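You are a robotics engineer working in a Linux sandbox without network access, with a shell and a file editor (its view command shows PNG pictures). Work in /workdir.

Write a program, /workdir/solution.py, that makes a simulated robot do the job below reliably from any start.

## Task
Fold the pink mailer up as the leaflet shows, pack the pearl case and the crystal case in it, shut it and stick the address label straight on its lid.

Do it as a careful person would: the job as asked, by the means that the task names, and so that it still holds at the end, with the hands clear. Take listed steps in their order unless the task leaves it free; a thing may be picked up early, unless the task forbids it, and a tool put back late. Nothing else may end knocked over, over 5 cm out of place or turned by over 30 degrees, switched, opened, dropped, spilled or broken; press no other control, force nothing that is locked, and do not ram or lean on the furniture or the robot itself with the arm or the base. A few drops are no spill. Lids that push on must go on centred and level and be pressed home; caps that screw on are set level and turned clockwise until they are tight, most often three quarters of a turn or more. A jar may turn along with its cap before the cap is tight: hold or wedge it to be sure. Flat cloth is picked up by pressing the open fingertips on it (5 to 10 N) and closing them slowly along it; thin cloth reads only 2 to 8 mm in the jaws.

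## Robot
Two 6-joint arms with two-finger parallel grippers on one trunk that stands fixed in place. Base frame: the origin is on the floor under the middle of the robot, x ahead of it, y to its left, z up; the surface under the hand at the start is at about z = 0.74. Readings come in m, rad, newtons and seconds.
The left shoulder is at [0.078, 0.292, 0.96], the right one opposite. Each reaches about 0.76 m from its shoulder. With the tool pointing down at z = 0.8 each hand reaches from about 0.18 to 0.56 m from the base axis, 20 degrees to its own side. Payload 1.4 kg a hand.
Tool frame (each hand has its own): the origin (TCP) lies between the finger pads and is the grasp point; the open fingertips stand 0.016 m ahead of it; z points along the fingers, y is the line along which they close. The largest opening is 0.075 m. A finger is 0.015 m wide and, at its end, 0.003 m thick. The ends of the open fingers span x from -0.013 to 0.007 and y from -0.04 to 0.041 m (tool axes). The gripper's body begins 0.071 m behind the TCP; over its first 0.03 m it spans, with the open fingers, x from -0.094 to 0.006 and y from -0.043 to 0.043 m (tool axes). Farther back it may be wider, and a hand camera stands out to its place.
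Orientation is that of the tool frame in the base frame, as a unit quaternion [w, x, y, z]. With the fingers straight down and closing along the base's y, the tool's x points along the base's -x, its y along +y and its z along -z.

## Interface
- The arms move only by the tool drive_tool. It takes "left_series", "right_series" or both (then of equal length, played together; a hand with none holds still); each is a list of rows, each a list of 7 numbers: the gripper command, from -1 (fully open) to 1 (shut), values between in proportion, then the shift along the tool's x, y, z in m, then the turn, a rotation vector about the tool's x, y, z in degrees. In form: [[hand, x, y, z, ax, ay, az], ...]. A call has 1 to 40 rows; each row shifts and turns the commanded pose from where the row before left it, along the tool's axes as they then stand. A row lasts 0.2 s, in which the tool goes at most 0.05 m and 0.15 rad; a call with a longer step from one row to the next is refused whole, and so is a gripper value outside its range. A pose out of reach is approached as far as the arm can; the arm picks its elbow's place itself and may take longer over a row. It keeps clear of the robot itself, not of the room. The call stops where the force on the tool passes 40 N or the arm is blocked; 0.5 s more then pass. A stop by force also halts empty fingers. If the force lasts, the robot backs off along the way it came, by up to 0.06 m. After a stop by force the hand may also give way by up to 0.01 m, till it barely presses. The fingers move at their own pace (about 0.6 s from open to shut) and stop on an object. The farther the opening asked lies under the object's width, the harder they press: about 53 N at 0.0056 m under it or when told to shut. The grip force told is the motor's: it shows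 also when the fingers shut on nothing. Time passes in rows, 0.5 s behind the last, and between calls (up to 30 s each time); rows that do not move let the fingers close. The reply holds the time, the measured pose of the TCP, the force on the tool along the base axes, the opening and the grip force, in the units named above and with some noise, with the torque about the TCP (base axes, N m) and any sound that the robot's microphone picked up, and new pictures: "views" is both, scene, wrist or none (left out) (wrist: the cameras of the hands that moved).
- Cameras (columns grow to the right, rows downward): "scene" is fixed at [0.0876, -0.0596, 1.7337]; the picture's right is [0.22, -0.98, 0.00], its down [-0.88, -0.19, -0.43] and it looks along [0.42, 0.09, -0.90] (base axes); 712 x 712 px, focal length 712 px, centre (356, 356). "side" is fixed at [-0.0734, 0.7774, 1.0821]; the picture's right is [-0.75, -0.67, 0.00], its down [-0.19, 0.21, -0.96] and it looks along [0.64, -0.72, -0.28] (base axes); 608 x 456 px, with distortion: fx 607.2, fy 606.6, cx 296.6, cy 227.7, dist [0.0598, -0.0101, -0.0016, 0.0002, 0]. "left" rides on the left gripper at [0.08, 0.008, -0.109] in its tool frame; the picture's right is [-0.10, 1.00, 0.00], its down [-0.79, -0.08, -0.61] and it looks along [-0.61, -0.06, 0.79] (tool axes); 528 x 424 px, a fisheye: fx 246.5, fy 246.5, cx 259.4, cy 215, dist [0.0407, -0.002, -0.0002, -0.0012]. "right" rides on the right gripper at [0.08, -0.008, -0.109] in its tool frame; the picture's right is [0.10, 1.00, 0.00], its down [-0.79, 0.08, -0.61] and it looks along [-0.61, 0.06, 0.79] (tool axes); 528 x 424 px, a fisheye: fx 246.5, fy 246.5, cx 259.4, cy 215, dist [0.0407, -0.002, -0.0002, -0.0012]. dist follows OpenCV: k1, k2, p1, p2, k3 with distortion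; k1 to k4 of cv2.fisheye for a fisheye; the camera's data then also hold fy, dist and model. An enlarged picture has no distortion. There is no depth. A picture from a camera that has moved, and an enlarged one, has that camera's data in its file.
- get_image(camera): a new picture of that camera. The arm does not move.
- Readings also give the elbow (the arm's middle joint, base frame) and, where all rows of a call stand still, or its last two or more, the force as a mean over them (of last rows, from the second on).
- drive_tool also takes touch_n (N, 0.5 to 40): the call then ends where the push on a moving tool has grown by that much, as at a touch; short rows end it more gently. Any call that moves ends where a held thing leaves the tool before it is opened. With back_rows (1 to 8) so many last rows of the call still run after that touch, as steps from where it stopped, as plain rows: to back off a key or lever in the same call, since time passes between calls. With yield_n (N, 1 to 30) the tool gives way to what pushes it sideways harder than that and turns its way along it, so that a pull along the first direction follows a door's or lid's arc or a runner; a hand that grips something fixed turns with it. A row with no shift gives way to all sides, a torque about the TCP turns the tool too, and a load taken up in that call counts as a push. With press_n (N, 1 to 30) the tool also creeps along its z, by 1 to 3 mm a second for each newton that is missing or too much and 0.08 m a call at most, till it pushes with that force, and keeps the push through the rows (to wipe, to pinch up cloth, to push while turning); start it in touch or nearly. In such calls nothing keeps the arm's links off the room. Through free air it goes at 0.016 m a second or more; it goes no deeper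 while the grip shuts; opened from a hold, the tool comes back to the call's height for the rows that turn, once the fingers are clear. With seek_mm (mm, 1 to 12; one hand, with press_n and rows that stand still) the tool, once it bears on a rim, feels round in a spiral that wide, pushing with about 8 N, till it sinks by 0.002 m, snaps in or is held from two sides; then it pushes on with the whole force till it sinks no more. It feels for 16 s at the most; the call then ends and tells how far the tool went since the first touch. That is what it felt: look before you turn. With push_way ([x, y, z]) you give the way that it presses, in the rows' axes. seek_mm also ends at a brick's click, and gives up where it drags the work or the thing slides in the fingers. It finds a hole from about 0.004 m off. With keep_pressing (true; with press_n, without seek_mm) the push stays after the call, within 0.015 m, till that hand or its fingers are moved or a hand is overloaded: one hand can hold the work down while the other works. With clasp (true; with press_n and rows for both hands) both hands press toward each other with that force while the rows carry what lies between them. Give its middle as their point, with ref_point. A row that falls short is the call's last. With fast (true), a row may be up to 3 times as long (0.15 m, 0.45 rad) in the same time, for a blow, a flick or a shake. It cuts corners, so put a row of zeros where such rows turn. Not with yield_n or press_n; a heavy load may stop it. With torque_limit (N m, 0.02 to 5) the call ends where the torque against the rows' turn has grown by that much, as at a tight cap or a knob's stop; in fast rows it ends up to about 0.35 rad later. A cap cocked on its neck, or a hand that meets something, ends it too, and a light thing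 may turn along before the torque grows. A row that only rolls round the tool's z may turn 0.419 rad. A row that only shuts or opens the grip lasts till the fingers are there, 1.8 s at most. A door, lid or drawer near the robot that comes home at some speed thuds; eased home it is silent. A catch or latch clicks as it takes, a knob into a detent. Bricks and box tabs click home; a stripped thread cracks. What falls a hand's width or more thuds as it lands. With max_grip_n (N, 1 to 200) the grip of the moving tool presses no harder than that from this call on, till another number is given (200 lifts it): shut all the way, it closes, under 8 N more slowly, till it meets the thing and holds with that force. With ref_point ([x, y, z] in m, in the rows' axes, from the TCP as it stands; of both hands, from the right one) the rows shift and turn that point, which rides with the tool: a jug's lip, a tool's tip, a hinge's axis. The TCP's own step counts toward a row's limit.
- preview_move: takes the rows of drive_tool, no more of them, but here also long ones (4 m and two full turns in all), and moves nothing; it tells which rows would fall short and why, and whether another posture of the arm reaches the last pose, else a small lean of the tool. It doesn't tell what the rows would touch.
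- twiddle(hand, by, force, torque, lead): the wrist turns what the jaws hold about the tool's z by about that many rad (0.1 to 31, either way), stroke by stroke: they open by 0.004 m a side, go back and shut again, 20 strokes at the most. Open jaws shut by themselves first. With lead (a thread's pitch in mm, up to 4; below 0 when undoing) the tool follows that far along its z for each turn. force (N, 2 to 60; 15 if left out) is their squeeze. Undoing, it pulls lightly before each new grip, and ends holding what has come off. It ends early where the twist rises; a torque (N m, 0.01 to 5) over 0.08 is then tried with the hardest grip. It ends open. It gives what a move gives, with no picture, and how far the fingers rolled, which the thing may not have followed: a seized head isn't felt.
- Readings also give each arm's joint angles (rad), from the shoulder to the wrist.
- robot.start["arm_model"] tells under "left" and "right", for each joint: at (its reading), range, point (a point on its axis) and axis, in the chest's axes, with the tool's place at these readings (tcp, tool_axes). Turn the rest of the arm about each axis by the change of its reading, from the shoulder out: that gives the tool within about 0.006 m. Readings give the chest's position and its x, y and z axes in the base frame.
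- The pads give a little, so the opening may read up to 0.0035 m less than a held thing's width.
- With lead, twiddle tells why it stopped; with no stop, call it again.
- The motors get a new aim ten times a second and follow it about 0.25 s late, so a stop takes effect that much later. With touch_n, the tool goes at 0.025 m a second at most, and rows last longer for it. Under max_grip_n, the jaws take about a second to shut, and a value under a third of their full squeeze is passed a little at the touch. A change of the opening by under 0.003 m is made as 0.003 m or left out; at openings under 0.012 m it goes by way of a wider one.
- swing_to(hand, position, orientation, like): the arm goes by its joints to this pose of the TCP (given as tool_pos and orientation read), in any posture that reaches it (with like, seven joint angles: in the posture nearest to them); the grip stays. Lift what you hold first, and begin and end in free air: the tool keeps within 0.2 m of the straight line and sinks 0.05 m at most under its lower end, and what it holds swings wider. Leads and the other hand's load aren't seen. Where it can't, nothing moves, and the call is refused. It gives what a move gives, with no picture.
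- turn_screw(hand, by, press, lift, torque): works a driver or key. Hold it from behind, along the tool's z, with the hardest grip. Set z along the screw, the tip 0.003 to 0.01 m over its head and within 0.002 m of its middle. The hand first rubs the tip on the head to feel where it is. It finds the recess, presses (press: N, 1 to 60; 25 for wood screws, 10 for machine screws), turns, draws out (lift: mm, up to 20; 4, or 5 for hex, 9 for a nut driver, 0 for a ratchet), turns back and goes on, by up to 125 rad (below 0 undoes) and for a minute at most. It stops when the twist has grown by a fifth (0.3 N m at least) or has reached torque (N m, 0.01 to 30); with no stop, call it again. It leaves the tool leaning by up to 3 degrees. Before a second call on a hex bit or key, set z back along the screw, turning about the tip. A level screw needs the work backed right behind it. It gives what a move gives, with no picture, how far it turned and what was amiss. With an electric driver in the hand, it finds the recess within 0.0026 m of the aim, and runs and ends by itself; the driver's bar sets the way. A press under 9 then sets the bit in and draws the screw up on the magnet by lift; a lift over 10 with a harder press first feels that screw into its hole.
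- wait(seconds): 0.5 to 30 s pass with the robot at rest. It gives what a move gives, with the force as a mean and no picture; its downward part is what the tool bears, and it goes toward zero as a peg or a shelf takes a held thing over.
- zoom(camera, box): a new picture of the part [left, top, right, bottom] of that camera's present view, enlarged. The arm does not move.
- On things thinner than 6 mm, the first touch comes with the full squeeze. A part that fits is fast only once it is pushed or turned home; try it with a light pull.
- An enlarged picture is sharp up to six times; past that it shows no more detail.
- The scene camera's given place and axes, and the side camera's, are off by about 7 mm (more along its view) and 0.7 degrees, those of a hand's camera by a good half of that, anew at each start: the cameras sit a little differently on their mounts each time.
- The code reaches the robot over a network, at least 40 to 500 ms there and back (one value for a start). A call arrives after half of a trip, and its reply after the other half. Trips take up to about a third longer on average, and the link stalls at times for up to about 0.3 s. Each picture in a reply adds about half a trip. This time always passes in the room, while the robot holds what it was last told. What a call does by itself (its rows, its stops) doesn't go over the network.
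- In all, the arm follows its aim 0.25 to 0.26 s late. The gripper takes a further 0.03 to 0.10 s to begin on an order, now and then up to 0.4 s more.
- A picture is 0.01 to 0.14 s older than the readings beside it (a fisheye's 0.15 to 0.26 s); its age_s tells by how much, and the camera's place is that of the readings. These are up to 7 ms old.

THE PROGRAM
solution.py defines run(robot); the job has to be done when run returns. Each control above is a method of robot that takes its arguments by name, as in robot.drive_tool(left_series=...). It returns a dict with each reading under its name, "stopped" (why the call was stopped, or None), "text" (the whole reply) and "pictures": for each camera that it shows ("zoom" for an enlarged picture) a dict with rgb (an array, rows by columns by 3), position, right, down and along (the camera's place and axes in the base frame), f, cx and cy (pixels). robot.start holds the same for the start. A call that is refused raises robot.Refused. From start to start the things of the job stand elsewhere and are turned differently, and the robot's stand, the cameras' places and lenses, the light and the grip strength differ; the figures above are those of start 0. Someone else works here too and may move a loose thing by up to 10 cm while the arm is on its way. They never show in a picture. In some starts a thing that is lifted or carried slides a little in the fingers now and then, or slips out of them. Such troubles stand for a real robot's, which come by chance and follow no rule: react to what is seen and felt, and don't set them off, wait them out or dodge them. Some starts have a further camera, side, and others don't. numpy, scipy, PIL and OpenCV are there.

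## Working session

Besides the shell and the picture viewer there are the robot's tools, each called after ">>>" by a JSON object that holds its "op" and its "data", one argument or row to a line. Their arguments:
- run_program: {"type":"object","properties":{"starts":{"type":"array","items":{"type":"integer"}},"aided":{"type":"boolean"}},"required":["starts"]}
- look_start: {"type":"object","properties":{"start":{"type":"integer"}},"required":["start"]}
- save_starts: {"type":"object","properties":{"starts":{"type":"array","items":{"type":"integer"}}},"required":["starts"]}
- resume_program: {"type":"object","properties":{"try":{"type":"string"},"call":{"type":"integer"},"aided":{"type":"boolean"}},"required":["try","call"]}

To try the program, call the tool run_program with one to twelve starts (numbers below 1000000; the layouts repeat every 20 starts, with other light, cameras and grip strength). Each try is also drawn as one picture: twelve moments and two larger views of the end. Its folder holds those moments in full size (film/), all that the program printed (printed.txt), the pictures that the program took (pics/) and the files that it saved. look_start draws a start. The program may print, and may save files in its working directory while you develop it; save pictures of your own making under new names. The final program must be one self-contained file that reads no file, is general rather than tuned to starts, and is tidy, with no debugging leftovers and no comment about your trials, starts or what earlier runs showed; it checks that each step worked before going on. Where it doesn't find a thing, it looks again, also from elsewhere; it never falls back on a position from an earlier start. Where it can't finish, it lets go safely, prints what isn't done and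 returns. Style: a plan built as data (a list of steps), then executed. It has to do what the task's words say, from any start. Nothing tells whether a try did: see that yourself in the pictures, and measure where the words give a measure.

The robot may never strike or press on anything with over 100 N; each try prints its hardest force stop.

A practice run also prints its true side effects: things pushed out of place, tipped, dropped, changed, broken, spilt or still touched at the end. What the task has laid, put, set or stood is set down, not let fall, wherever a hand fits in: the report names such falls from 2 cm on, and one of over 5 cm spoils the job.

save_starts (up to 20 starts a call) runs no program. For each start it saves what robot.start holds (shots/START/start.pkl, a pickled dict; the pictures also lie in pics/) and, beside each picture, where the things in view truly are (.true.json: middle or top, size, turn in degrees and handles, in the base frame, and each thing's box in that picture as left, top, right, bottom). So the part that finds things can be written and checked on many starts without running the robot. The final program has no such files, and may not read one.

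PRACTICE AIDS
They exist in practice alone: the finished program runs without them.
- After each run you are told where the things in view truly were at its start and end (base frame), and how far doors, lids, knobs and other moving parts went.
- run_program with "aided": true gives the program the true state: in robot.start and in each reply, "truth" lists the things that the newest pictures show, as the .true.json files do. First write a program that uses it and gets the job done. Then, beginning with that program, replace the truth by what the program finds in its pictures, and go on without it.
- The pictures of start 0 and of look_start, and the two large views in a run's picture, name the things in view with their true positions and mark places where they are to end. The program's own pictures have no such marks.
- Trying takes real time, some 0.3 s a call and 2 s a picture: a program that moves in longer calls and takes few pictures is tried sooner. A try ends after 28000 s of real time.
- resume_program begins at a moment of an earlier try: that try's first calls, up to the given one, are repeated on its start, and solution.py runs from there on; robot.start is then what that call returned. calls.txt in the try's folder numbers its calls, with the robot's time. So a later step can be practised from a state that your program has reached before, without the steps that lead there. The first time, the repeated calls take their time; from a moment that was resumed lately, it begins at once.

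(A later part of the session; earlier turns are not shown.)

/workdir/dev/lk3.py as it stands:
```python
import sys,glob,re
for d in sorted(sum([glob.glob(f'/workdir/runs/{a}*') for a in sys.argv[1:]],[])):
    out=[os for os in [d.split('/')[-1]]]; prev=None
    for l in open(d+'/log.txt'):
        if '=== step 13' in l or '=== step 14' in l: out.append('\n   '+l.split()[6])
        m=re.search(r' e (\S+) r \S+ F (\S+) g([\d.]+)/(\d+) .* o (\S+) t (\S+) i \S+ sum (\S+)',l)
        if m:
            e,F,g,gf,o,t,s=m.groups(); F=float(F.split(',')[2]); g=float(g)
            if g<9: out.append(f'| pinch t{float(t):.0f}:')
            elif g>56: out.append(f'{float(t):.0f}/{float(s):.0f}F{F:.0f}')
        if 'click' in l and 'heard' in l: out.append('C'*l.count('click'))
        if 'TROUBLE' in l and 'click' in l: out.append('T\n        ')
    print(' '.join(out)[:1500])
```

```bash
cd /workdir/dev; ls; wc -l [a-s]_*.py; diff snaps/f/m_moves.py m_moves.py
```

```text
a_core.py
aims.pkl
ap
attic
b_rig.py
beam.pkl
bld
c_flat.py
clr.py
d_cal.py
dry
dryall
e_card.py
ed.py
exp1.py
f_see.py
fl.py
g_room.py
lg
lk.py
lk2.py
lk3.py
looks.py
m_moves.py
mont
n_cases.py
off.py
p_job.py
seg
sm
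snap
snaps
t1.py
t10.py
t11.py
t12.py
t13.py
t14.py
t15.py
t16.py
t17.py
t18.py
t19.py
t2.py
t20.py
t21.py
t22.py
t23.py
t24.py
t25.py
t26.py
t27.py
t28.py
t3.py
t4.py
t5.py
t6.py
t7.py
t8.py
t9.py
t_bm.py
t_fd.py
t_tr.py
t_v.py
x_cal2.py
x_exp.py
x_f1.py
x_flip.py
x_lk2.py
x_lk3.py
x_lk4.py
x_lock.py
x_peel.py
x_prev.py
x_t1.py
x_truth.py
y_dev.py
   260 a_core.py
   189 b_rig.py
   123 c_flat.py
   129 d_cal.py
    66 e_card.py
   404 f_see.py
    76 g_room.py
   427 m_moves.py
   126 n_cases.py
   623 p_job.py
  2423 total
232,233c232,234
<     def pressing(spin, lean, tilt, gap, x, y, z, force=0):
<         return aim((side * x + slid, y, z), turn(Y, side * tilt) @ pointing(side * spin, lean, 180), gap, side * X + Y, -force * UP)
---
>     def pressing(spin, lean, tilt, gap, x, y, z, force=0, outward=0):
>         axes = turn(Y, side * tilt) @ pointing(side * spin, lean, 180)
>         return aim((side * x + slid, y, z), axes, gap, side * X + Y, side * outward * X - force * UP)
243,246c244,251
<     yield approach(hand, rolling(212, 70, 45, 0))
<     yield roll((210, 7, 45, 0))
<     yield roll((196, 8, 45, 0), (192, 22, 45, 0), (185, 36, 45, 0), (167, 60, 45, 20), (154, 70, 45, 40), (141, 76, 45, 58),
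<                (104, 82, 45, 72), (76, 77, 45, 70))
---
>     if job.angles[f'{hand} outer'] < 20:
>         yield approach(hand, rolling(212, 70, 45, 0))
>         yield roll((210, 7, 45, 0))
>         yield roll((196, 8, 45, 0), (192, 22, 45, 0), (185, 36, 45, 0), (167, 60, 45, 20), (154, 70, 45, 40), (141, 76, 45, 58),
>                    (104, 82, 45, 72), (76, 77, 45, 70))
>     else:       # a wall that has sprung back is stood up by the outer finger alone
>         yield approach(hand, rolling(140, 125, 50, 72))
>         yield roll((118, 78, 50, 72), (50, 78, 50, 72))
250c255
<     for outward in (0, 2, -1.5):
---
>     for farther in (0, 2, -1.5):
254c259
<         slid += if_small(1000 * job.fingertip(hand)[0] - side * (88 - outward) - slid, 11)
---
>         slid += if_small(1000 * job.fingertip(hand)[0] - side * (88 - farther) - slid, 11)
262,263c267,269
<         for force in (10, 15, 20):
<             yield press((84, 27, -7, 58, 89, 39, 58, force), rest=2)
---
>         for force in (10, 15, 17):
>             yield press((84, 27, -7, 58, 89, 39, 59.5, 0, 1.5), rest=3)
>             yield press((84, 27, -7, 58, 89, 39, 58, force, 1.5), rest=2)
271a278
>         yield bearing(hand)
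```

```bash
cd /workdir/dev; python3 lk3.py 103; cat m_moves.py
```

```text
103_start58 
   left 8/43F2 | pinch t55: 47/160F4 52/177F3 48/167F0 32/106F-0 | pinch t55: 37/150F2 42/163F1 42/161F1 44/164F16 44/164F13 43/160F0 43/162F22 43/162F21 42/159F0 43/160F26 44/160F26 30/105F0 | pinch t56: 53/166F5 57/180F5 57/178F-0 62/179F14 66/180F14 53/167F0 57/169F23 59/169F22 56/166F0 55/166F25 55/166F25 34/109F0 | pinch t55: 48/155F5 55/174F4 49/168F0 50/169F18 50/170F17 47/163F-0 47/164F25 47/164F24 46/162F1 44/163F26 44/163F24 31/106F1 | pinch t55: 34/139F5 36/142F5 39/141F1 39/141F16 39/141F18 39/142F1 39/143F25 40/143F24 41/143F0 41/152F24 41/152F24 28/103F0 28/103F-0 | pinch t54: 46/157F5 55/177F5 48/167F0 47/168F16 47/168F17 45/164F1 45/165F24 45/165F24 43/158F0 43/161F24 43/161F24


# ---------------------------------------------------------------- moves, as data in a thing's own frame

Move = namedtuple('Move', 'verb hand aims options')
NONE = np.zeros(3)


def aim(point, axes, gap=0.0, finger=NONE, force=NONE, rows=1):
    """An aim given in mm. With `finger`, the point is for the fingertip on that side; `force` is what it pushes with."""
    offset = axes[:, 1] * np.sign(axes[:, 1] @ finger) * gap / 2000
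    return Aim(np.asarray(point) / 1000 - offset, axes, gap / 1000, push(force, offset), rows)


def pointing(body, tilt=0.0, lean=0.0):
    """A stance in the mailer's frame; its directions are counted from the mailer's y, toward its left."""
    return stance(body + 90, tilt, lean + 90)


def approach(hand, goal, by='mailer'):
    """Through free air, round whatever is in the way; from there the hand's camera checks where this thing is."""
    return Move('approach', hand, [goal], {'by': by})


def go(hand, *aims, **options):
    """Straight from aim to aim."""
    return Move('go', hand, aims, options)


def leave(hand, *aims, **options):
    """Like go; then the hand is free and returns to its lookout."""
    return Move('leave', hand, aims, options)


def spare(hand, *aims):
    """Aims that are not gone to, but for which there has to be room."""
    return Move('spare', hand, aims, {})


def held(hand, name, width):
    """The fingers should now have a thing of this width (mm) between them."""
    return Move('held', hand, (), {'name': name, 'width': width / 1000})


def sticky(hand):
    """From here on the label may stick to this hand's fingers."""
    return Move('sticky', hand, (), {})


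def bearing(hand):
    """The hand should now bear on something where it was aimed."""
    return Move('bearing', hand, (), {})


def keep(hand):
    """This hand's hold on the card is to outlast the step and any trouble."""
    return Move('keep', hand, (), {})


def expect(fact, otherwise):
    return Move('expect', None, (), {'fact': fact, 'otherwise': otherwise})


def hold(seconds=7):
    """A crease takes its set while it is held."""
    return Move('hold', None, (), {'seconds': seconds})


def look(**bent):
    """Find the mailer anew; the keywords tell which creases should have changed, and to what."""
    return Move('look', None, (), {'bent': {name.replace('_', ' '): angle for name, angle in bent.items()}})


def crease(name, along):
    """A point of a flat flap's crease, the way the flap runs from there, and its length."""
    _, start, way, outline = PANELS[name]
    out = np.array([*way, 0.0])
    point = np.array([*start, 1.6]) + np.abs(np.cross(out, UP)) * along
    return point, out, ((np.array(outline) - start) @ way).max()


def if_small(deviation, most):
    """A felt deviation, or none if it is too large to be one, as when the moves are only rehearsed."""
    return deviation * (abs(deviation) < most)


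def rest_angle(held):
    """Where a crease springs back to after it was held at this angle."""
    return 0.65 * (held - 12)


# ---------------------------------------------------------------- folding the tray

def flip(job, hand, name, along, body, most):
    """Lift a flat flap: one fingertip bears on the card inside the crease, the other on the flap's edge, and the hand rolls."""
    hinge, out, length = crease(name, along)
    press, squeezed = 13, 0.03

    def axes(angle):
        return turn(np.cross(out, UP), angle) @ pointing(body)

    def heel(height, force=0, rows=1):
        return aim(hinge + out * (length + 2.5) + (height - 1.6) * UP, axes(-2), length + 9.5, out, rows=rows)._replace(push=push(-force * UP))

    def toe(angle, force, opened=0, height=0, rows=1):
        span = inset * np.cos(np.radians(angle)) + np.sqrt(length ** 2 - (inset * np.sin(np.radians(angle))) ** 2) - angle / 30
        one = aim(spot + height * UP, axes(angle), span + opened, -out, -force * UP, rows)
        return one if opened else one._replace(gap=squeezed)

    inset, spot = 4, hinge - 7 * out
    yield spare(hand, toe(most + 2, 0, 1))
    yield approach(hand, heel(60))
    yield go(hand, heel(4), rest=2, settle=True)
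    yield go(hand, heel(0, rows=2), heel(0, press), rest=1)
    yield go(hand, Aim(gap=squeezed), rest=6, max_grip_n=10)
    inset += if_small(1000 * job.rig.gap(hand) - length - inset, 18)
    spot = hinge + out * (if_small((1000 * job.fingertip(hand) - hinge) @ out - (length - inset) / 2, 9) - inset)
    yield go(hand, *[toe(a, press) for a in (-1.5, 0, *np.linspace(2, most, most // 3))], rest=1)
    yield hold(5)
    yield go(hand, toe(most / 2, 0.6 * press), swing=0.08)
    yield leave(hand, toe(most / 2, 0, 10, 3, 3), toe(most / 2, 0, 10, 60), max_grip_n=200)


def sweep(job, hand, name, along, body, lean, gap, last, pin_at, pin_axes, force):
    """Get under a lifted flap and lay it over while the other hand pins the base: with the shut fingers, or with one finger's pad."""
    hinge, out, length = crease(name, along)
    axes, steep, thick = turn(np.cross(out, UP), -lean) @ pointing(body), (90 if gap else 101) - lean, 0.8 if gap else 2.5
    first, rest, helper = np.clip(job.angles[name], 6, 90), rest_angle(last), OTHER[hand]

    def way(angle):
        return out * np.cos(np.radians(angle)) + UP * np.sin(np.radians(angle))

    def at(angle, off=0, force=0, height=0, rows=1):
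        edge, face = hinge - PIVOT * UP + length * way(angle), max(angle, steep)
        depth = np.interp(angle, [35, 70], [min(length * way(first)[2] - gap / 25, 12), 12])
        return aim(edge - depth * way(face) - (thick + off) * way(face + 90) + height * UP, axes, gap, out, force * way(face + 90), rows)

    def pin(height, force=0, rows=1):
        return aim((*pin_at, height), pin_axes, force=-force * UP, rows=rows)

    yield approach(hand, at(first, 6, 0, 50))
    yield approach(helper, pin(85))
    yield go(helper, pin(6), pin(1.6, rows=2), pin(1.6, 14), rest=1)
    yield go(hand, at(first, 6), rest=1)
    yield go(hand, at(first, 0, force, rows=3), *[at(a, 0, force) for a in (*np.arange(first + 5, last, 5), last)], rest=2)
    yield hold()
    yield go(hand, *[at(a, 2) for a in np.linspace(last, rest - 5, 7)], at(rest - 5, 8), at(rest - 5, 10, 0, 55), rest=1)
    yield leave(helper, pin(1.6), pin(90))
    yield leave(hand)


def front_grip(hand, gap, height=0, force=0, rows=1):
    """An aim on the raised front wall, near this hand's end of it."""
    side = SIDE[hand]
    point = on_panel('front', (side * 42, -76.6 - height, PIVOT), {'front': 90})
    return aim(point, pointing(side * 90, 32, -side * 90), gap, force=-force * UP, rows=rows)


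def take_front(hand):
    yield approach(hand, front_grip(hand, 32, 55))
    yield go(hand, front_grip(hand, 32), rest=1)
    yield go(hand, front_grip(hand, 0), rest=2, max_grip_n=30)
    yield go(hand, front_grip(hand, 0, force=4))


def steady_front(job):
    """Have the left hand hold the front wall, for the lid's weight tips the blank while the back wall is half up."""
    if job.kept != 'left':
        yield from take_front('left')
        yield keep('left')
        yield look()


def release_front(hand):
    yield leave(hand, Aim(push=FREE), Aim(gap=0.024, rows=3), front_grip(hand, 24, 70))


def round_corner(hand, corner, inward, angle, off=0, force=0, rise=0, rows=1):
    """An aim that leads a flap round its upright crease at `corner` with one finger, the other one behind its wall."""
    side, c, s = SIDE[hand], np.cos(np.radians(angle)), np.sin(np.radians(angle))
    normal = -side * s * X + c * inward
    point = corner + side * (30 * c + 6) * X + (30 * s - 4 * np.clip(3 * c, 0, 1)) * inward + rise * UP - (1 + off) * normal
    gap = min(60, (point - corner) @ inward + 1.3 + np.interp(angle, [90, 135], [14, 0])) if angle > 60 else 45
    return aim(point, pointing(side * 90, 38, -side * 90), gap, inward, force * normal, rows)


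def fold_front_ear(job, hand):
    def at(*how, **more):
        return round_corner(hand, np.array([SIDE[hand] * 89.4, -54, 23]), Y, *how, **more)

    yield from take_front(OTHER[hand])
    yield approach(hand, at(0, 18, rise=55))
    yield go(hand, at(0, 18), rest=1)
    yield go(hand, *[at(a, 0, np.interp(a, [0, 110, 135], [0.4, 1, 0])) for a in range(0, 136, 9)], rest=1)
    yield go(hand, at(150, rows=2), at(163, rows=2)._replace(gap=0.012), rest=2)
    yield hold()
    yield go(hand, *[at(a, 1, rows=2) for a in (150, 130, 110, 95)], at(92, 6), at(92, 6, rise=50), rest=1)
    yield from release_front(OTHER[hand])
    yield leave(hand)


def ear_grip(wall, lean, gap, force=0, height=0, out=0, rows=1):
    """An aim on the right back ear, by which the right hand turns the back wall; `out` swings the ear outward."""
    point = on_panel('right back ear', (110.4, 78, PIVOT), {'back': wall, 'right back ear': 90 - out})
    return aim(point + height * UP, turn(UP, out) @ pointing(0, lean, 180), gap, force=-force * UP, rows=rows)


def turn_back(first, last):
    yield approach('right', ear_grip(first, -8, 26, height=50))
    yield go('right', ear_grip(first, -8, 26), rest=1, settle=True)
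    yield go('right', ear_grip(first, -8, 0), rest=3, max_grip_n=200)
    yield go('right', *[ear_grip(a, a - first - 8, 0, 3) for a in np.linspace(first, last, 13)], rest=2)


def lift_back(job):
    """The first part of the back wall's way, which is more than the wrist can turn at once."""
    first = job.angles['back']
    yield from steady_front(job)
    yield from turn_back(first, 66)
    yield hold()
    yield go('right', *[ear_grip(a, a - first - 8, 0, 1) for a in np.linspace(66, 35, 5)], rest=1)
    yield leave('right', ear_grip(35, 27 - first, 20, rows=3), ear_grip(35, 27 - first, 20, height=60))


def roll_side(job, hand, steadying=lambda firmly: ()):
    """Raise a side wall, roll its inner wall over the ears and press the tabs home; `steadying` gives the other hand's moves."""
    side, slid = SIDE[hand], 0

    def rolling(x, z, tilt, gap):
        return aim((side * x + slid, 12, z), turn(Y, side * tilt) @ pointing(0, 40, 180), gap, -side * X)

    def pressing(spin, lean, tilt, gap, x, y, z, force=0, outward=0):
        axes = turn(Y, side * tilt) @ pointing(side * spin, lean, 180)
        return aim((side * x + slid, y, z), axes, gap, side * X + Y, side * outward * X - force * UP)

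    def roll(*stations, rest=1, **options):
        return go(hand, *[rolling(*s) for s in stations], step=0.007, swing=0.07, rest=rest, **options)

    def press(*stations, rest=1):
        return go(hand, *[pressing(*s) for s in stations], step=0.005, swing=0.06, rest=rest)

    climb = [(0, 41, 0, 14, 92.8, 12, 42), (20, 41, 3, 20, 95, 15, 46), (40, 38, 8, 30, 96, 21, 51), (55, 33, 14, 40, 94.5, 27, 55),
             (70, 29, 22, 48, 93, 32, 57), (79, 28, 30, 50, 92.5, 35, 58.5, 0.5)]
    if job.angles[f'{hand} outer'] < 20:
        yield approach(hand, rolling(212, 70, 45, 0))
        yield roll((210, 7, 45, 0))
        yield roll((196, 8, 45, 0), (192, 22, 45, 0), (185, 36, 45, 0), (167, 60, 45, 20), (154, 70, 45, 40), (141, 76, 45, 58),
                   (104, 82, 45, 72), (76, 77, 45, 70))
    else:       # a wall that has sprung back is stood up by the outer finger alone
        yield approach(hand, rolling(140, 125, 50, 72))
        yield roll((118, 78, 50, 72), (50, 78, 50, 72))
    yield roll((70, 69, 45, 56), (66, 62, 45, 44))
    yield roll((64, 46, 36, 38), (64, 38, 28, 34))
    yield roll((70, 30, 14, 24))
    for farther in (0, 2, -1.5):
        yield roll((78, 24, 4, 18), (81, 14, 0, 16))
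        yield roll((86, 14, 0, 6), rest=4, max_grip_n=20)
        yield hold()
        slid += if_small(1000 * job.fingertip(hand)[0] - side * (88 - farther) - slid, 11)
        yield roll((82, 16, 0, 14))
        yield press(*climb[:3])
        yield press(*climb[3:])
        # the far fingertip bears on the wall's top, the near one swings the tabs out over their slots
        yield press((84, 28, 30, 50, 87.5, 37, 59.5, 1), (84, 28, 30, 50, 87.5, 37, 59.5, 4))
        yield press((80, 27, 14, 54, 88.5, 39, 59, 4), (78, 27, 3, 58, 89, 39, 59, 4), rest=2)
        yield press((80, 27, -4, 58, 89, 39, 59, 4), (84, 27, -7, 58, 89, 39, 59, 4), rest=2)
        for force in (10, 15, 17):
            yield press((84, 27, -7, 58, 89, 39, 59.5, 0, 1.5), rest=3)
            yield press((84, 27, -7, 58, 89, 39, 58, force, 1.5), rest=2)
            if not latched(job, hand):
                yield from steadying(False)
            if latched(job, hand):
                yield press((84, 27, -7, 58, 89, 39, 59, 2), (77, 27, -4, 58, 88, 39, 58))
                return (yield leave(hand, pressing(74, 27, 0, 58, 85, 36, 100), step=0.005))
        yield press((84, 27, -7, 58, 89, 39, 59, 4), (80, 27, 14, 54, 88.5, 39, 59, 4))
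        yield from steadying(True)
        yield press((79, 28, 30, 50, 99, 35, 58.5), *climb[-2::-1])
        yield bearing(hand)
    yield leave(hand, rolling(70, 50, 10, 44), rolling(70, 105, 10, 44), step=0.01)
    yield look(**{f'{hand} outer': 51, f'{hand} top': 36, f'{hand} inner': 72})
    yield expect(latched(job, hand), f'the {hand} wall has not clicked home')


def latched(job, hand):
    """Whether a side wall's two tabs have been heard to click home."""
    return job.rig.clicks >= 2 + 2 * HANDS.index(hand)


def lock_left(job):
    """Stand the back wall up and keep it there till the left side wall has caught its ear."""
    def steadying(firmly):      # held firmly, the back wall leans in, which keeps the tabs from going home
        yield go('right', ear_grip(91 if firmly else 85, lean, 0, 6 if firmly else 2, out=27), rest=2)

    if job.kept == 'right':
        lean = np.degrees(np.arccos(-job.busy['right'].axes[2, 2]))
    else:
        first = np.clip(job.angles['back'], 25, 83)
        lean = 83 - first
        yield from steady_front(job)
        yield from turn_back(first, 91)
        yield go('right', ear_grip(91, lean, 0, 6))
        yield keep('right')
        yield from release_front('left')
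    yield go('right', ear_grip(91, lean, 0, 6, out=14), ear_grip(91, lean, 0, 6, out=27), rest=1)
    yield look(back=91, right_back_ear=63)
    if not latched(job, 'left'):
        yield from roll_side(job, 'left', steadying)
    yield go('right', *[ear_grip(91, lean, 0, 3, out=a) for a in (18, 9, 0, -8)], rest=1)
    last = ear_grip(91, lean, 16, out=-8, rows=3)
    yield leave('right', last, Aim(last.tip - 0.02 * last.axes[:, 2] + 0.065 * UP))


def lock_right(job):
    def pin(height, force=0, rows=1):
        return aim((-74.7, 0, 58.1 + height), turn(Y, -62) @ pointing(-90), 40, force=-force * UP, rows=rows)

    def ears(x, height):
        return aim((x, 0, height), pointing(90, 38, -90), 44)

    yield approach('left', pin(35))
    yield go('left', pin(4), pin(-2, rows=2), pin(0, 10), rest=1)
    yield bearing('left')
    if job.angles['right outer'] < 20:      # an ear that stands out would stop the wall
        yield approach('right', ears(116, 70))
        yield go('right', ears(116, 22), ears(100, 22), ears(86, 22), rest=2)
        yield leave('right', ears(108, 22), ears(116, 70))
    yield from roll_side(job, 'right')
    yield leave('left', pin(0), pin(80))


# ---------------------------------------------------------------- folding the lid and shutting it

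def fold_wing(job, hand, tight=23):
    side, helper = SIDE[hand], OTHER[hand]
    axes = pointing(-side * 90, 38, side * 90)

    def lid(gap, back, rows=1):
        return aim(np.array([-side * 45, 53.4, 128]) - back * axes[:, 2], axes, gap, rows=rows)

    def at(*how, **more):
        return round_corner(hand, np.array([side * 82.4, 53.4, 122]), -Y, *how, **more)

    yield approach(helper, lid(36, 105))
    yield go(helper, lid(36, 0), rest=1, settle=True)
    yield go(helper, lid(0, 0), rest=2, max_grip_n=30)
    yield approach(hand, at(0, 10, rise=50))
    yield go(hand, at(0, 10), rest=1)
    yield go(hand, *[at(a, 0, np.interp(a, [0, 110, 135], [0.3, 1.5, 0])) for a in range(0, 136, 9)], rest=1)
    yield go(hand, aim((side * 40, 54.2, 122), at(0).axes, tight, Y, rows=4), rest=2)
    yield hold()
    yield leave(hand, *[at(a, 1, rows=2) for a in (135, 120, 105, 92, 82)], at(78, 6), at(78, 6, rise=45))
    yield leave(helper, lid(30, 0, 3), lid(30, 105))


def on_ridge(height, force=0, rows=1):
    """An aim for the left hand's upper fingertip on the locked left wall, where it pins the tray."""
    return aim((-88.5 - 0.7 * max(height - 5, 0), 0, 57 + height), turn(Y, -35) @ pointing(0), 12, X, -force * UP, rows)


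def pin_ridge():
    yield approach('left', on_ridge(43))
    yield go('left', on_ridge(5), rest=1, settle=True)
    yield go('left', on_ridge(-3.5, rows=3), on_ridge(-2, 5, 2), on_ridge(0, 18), rest=1)
    yield bearing('left')


def unpin_ridge():
    yield leave('left', on_ridge(0), on_ridge(63))


def fold_tuck(job):
    """Pinch the tuck flap down to its crease and turn it while the lid leans back."""
    def at(lid, tuck, gap, along=9, aside=0, rows=1):
        point = on_panel('tuck', (25 + aside, 207.3 + along, PIVOT), {'back': 89.4, 'lid': lid, 'tuck': tuck})
        return aim(point, turn(X, lid + tuck) @ pointing(90, 20, -90), gap, rows=rows)

    lid, tuck = job.angles['lid'], job.angles['tuck']
    yield from pin_ridge()
    yield approach('right', at(lid, tuck, 36, 20, 95))
    yield go('right', at(lid, tuck, 36, 20), at(lid, tuck, 36), rest=1, settle=True)
    yield go('right', at(lid, tuck, 0), rest=2, max_grip_n=40)
    yield go('right', *[at(*stage) for stage in np.linspace((lid, tuck, 0, 9), (-30, 106, 0, 5), 18)], rest=1)
    yield hold()
    yield leave('right', *[at(*stage) for stage in np.linspace((-30, 106, 0, 5), (-9, 58, 0, 5), 6)],
                at(-9, 58, 24, 5, rows=3), at(-9, 58, 24, 40, 20), at(-9, 58, 24, 45, 100))
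    yield from unpin_ridge()


def shut(job):
    """Bring the lid down with the far fingertip while the near one curls the tuck flap in behind the front wall."""
    def on(panel, along, lid, tuck=0):
        return on_panel(panel, (25, PANELS[panel][1][1] + along, 0), {'back': 91, 'lid': lid, 'tuck': tuck})

    def spanning(lid, along, near, force=NONE, rows=1):
        far = on('lid', along, lid)
        span = far - near
        load = 110 * np.radians(0.5 * lid + 10) * (lid > 0) / along * turn(X, lid) @ -Y
        axes = turn(X, np.degrees(np.arctan2(span[2], span[1]))) @ pointing(90, 10, -90)
        return aim((far + near) / 2 + UP, axes, min(np.linalg.norm(span), 75), rows=rows)._replace(
            push=push(load, span / 2000) + push(force, -span / 2000))

    def both(lid, tuck, along, out):
        return spanning(lid, along, on('tuck', out, lid, tuck), 87 * np.radians(max(tuck - 62, 0)) / out * turn(X, lid + tuck) @ -Y)

    def one(lid, along, lean=0, gap=75, rows=1):
        return spanning(lid, along, on('lid', along, lid) - gap * (turn(X, lean) @ Y), rows=rows)

    def slowly(*aims, step=0.004):
        return go('right', *aims, step=step, rest=2)

    begin, end = one(np.clip(job.angles['lid'], -15, 0) - 21, 88), one(90, 80)
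    yield from pin_ridge()
    yield approach('right', begin._replace(tip=begin.tip + (0.11, 0, 0.035)))
    yield slowly(begin._replace(tip=begin.tip + 0.035 * UP), begin, step=0.03)
    yield slowly(*[one(a, np.interp(a, [-15, 45], [80, 72]), np.interp(a, [0, 45], [0, -18])) for a in range(-15, 46, 5)], step=0.01)
    yield slowly(one(45, 72, -18, 54, 3), both(45, 62, 70, 35), step=0.006)
    yield slowly(*[both(*stage) for stage in np.linspace((45, 62, 70, 35), (47, 120, 67, 33), 11)[1:]], step=0.006)
    yield slowly(both(60, 117, 67, 31))
    yield slowly(both(66, 115, 67, 30))
    yield slowly(both(75, 112, 67, 28))
    yield slowly(one(76, 68, 25, 36), one(76, 68, 8, 36))
    yield slowly(one(77, 70, 5, 50), one(78, 76, 3, 72))
    yield slowly(one(85, 80), end)
    for force in (3, 6):
        yield slowly(end._replace(push=push(-force * UP, 0.0375 * Y)))
    yield leave('right', end._replace(push=FREE), Aim(end.tip + 0.07 * UP), step=0.01)
    yield from unpin_ridge()
```

```bash
cd /workdir/dev; python3 lk3.py 101; cat lk3.py x_lock.py x_t1.py; cat bld
```

```text
101_start42 
   left 8/45F-0 | pinch t56: 56/166F6 59/180F6 CC 84/180F15 83/179F0 83/179F-0 83/179F0 83/179F0 
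   right 9/44F1 | pinch t55: 55/168F6 58/180F6 CC 86/180F12 85/179F-0 85/179F-0 85/179F-0
101_start44 
   left 10/48F1 | pinch t56: 55/164F4 58/180F5 70/180F14 CC 83/180F13 82/179F-0 82/179F-0 82/179F0 82/179F0 
   right 8/45F2 | pinch t54: 53/167F5 58/180F4 CC 87/180F12 86/179F-0 86/179F-0 86/179F-0
101_start50 
   left 8/43F0 | pinch t55: 50/165F3 56/179F3 81/180F10 CC 84/180F12 82/179F0 82/179F0 82/179F1 82/179F0 
   right 8/46F2 | pinch t54: 50/165F4 58/180F5 CC 84/180F11 82/179F-1 82/179F-1 82/179F-1
101_start51 
   left 9/45F1 | pinch t55: 52/167F4 58/180F6 CC 84/180F13 83/179F-0 83/179F1 83/179F0 83/179F0 
   right 8/48F1 | pinch t54: 45/155F4 51/173F4 75/174F12 75/174F19 68/180F16 T
         | pinch t59: 60/165F3 66/180F4 CC 85/180F12 84/179F0 84/179F-1 84/179F-0
101_start52 
   left 9/46F2 | pinch t57: 56/167F4 60/180F5 CC 85/180F12 84/179F0 84/179F-0 84/179F1 84/179F0 
   right 8/44F1 | pinch t52: 56/168F7 58/180F6 CC 84/180F14 83/179F-0 83/179F-1 83/179F0
101_start58 
   left 8/45F1 | pinch t54: 52/167F5 56/179F4 70/180F14 CC 83/180F13 82/179F-0 82/179F-0 82/179F0 82/179F-0 
   right 9/47F2 | pinch t71: 72/168F5 74/174F3 74/174F13 74/174F21 74/174F24 | pinch t72: 74/170F4 76/173F4 76/173F16 76/173F23 76/173F25 | pinch t72: 76/169F3 76/173F4 76/173F14 76/173F22 76/173F25 T
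         T
         T
         T
         T
         T
        
import sys,glob,re
for d in sorted(sum([glob.glob(f'/workdir/runs/{a}*') for a in sys.argv[1:]],[])):
    out=[os for os in [d.split('/')[-1]]]; prev=None
    for l in open(d+'/log.txt'):
        if '=== step 13' in l or '=== step 14' in l: out.append('\n   '+l.split()[6])
        m=re.search(r' e (\S+) r \S+ F (\S+) g([\d.]+)/(\d+) .* o (\S+) t (\S+) i \S+ sum (\S+)',l)
        if m:
            e,F,g,gf,o,t,s=m.groups(); F=float(F.split(',')[2]); g=float(g)
            if g<9: out.append(f'| pinch t{float(t):.0f}:')
            elif g>56: out.append(f'{float(t):.0f}/{float(s):.0f}F{F:.0f}')
        if 'click' in l and 'heard' in l: out.append('C'*l.count('click'))
        if 'TROUBLE' in l and 'click' in l: out.append('T\n        ')
    print(' '.join(out)[:1500])

_both=both
def both(job,tag=''):
    A=tang(0); s='left' if STEP[0]==13 else 'right'
    if STEP[0] not in (13,14) or A.get(s+' outer',0)<80: return _both(job,tag)
    o,a=placed(job.poses['mailer']); m=_P[0].T['mailer']; f=lambda v,n=0:','.join(f'{x:.{n}f}' for x in v)
    p,R=job.rig.where(s)
    log('   .',f"{f(a.T@(p-o)*1000,1)} e {f(a.T@(p-job.rig.aim[s].tip)*1000,1)} r {f(np.degrees(a.T@rotvec(R@job.rig.aim[s].axes.T)),1)} F {f(a.T@job.rig.force(s))} g{job.rig.gap(s)*1000:.1f}/{job.rig.reading[s+'_grasp_force']:.0f} box {f(a.T@(np.array(m['centre'])-o)*1000,1)} {wrap(m['yaw']-job.poses['mailer'][2]):.1f}",
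        f"o {A[s+' outer']:.1f} t {A[s+' top']:.1f} i {A[s+' inner']:.1f} sum {A[s+' top']+A[s+' inner']:.1f} ears {A[s+' front ear']:.1f} {A[s+' back ear']:.1f} f {A['front']:.1f} b {A['back']:.1f}")

_go2=Job.go; FIRST={(13,'left'):1,(14,'right'):1}
def go2(s,h,aims,**k):
    if FIRST.get((STEP[0],h)) and aims[-1].push is not None and aims[-1].push[2]<-8:
        FIRST[STEP[0],h]=0; raise Trouble('test')
    _go2(s,h,aims,**k)
Job.go=go2
#!/usr/bin/env python3
"""bld [-r RUN STEP] [-s STOP] extra.py ... : build dev solution from parts ([a-x]_*.py) + extras; prints the resume call"""
import sys,glob,os,pickle,base64,zlib,py_compile,re
os.chdir('/workdir/dev'); a=sys.argv[1:]; res='None'; stop=99
while a and a[0] in('-r','-s'):
    if a[0]=='-r':
        run=glob.glob('/workdir/runs/'+a[1]+'*')[0]; raw=open(f'{run}/ck_{int(a[2]):02d}.pkl','rb').read(); res=repr(base64.b64encode(zlib.compress(raw)).decode())
        print('resume: try',os.path.basename(run),'call',pickle.loads(raw)[2]); a=a[3:]
    else: stop=int(a[1]); a=a[2:]
parts=[f for f in sorted(glob.glob('[a-s]_*.py'))]
src=''.join(open(f).read() for f in parts+['y_dev.py']+a)+f'\nSTOP={stop}\nRESUME={res}\n'
compile(src,'solution.py','exec'); open('/workdir/solution.py','w').write(src); print('built',len(src))
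```

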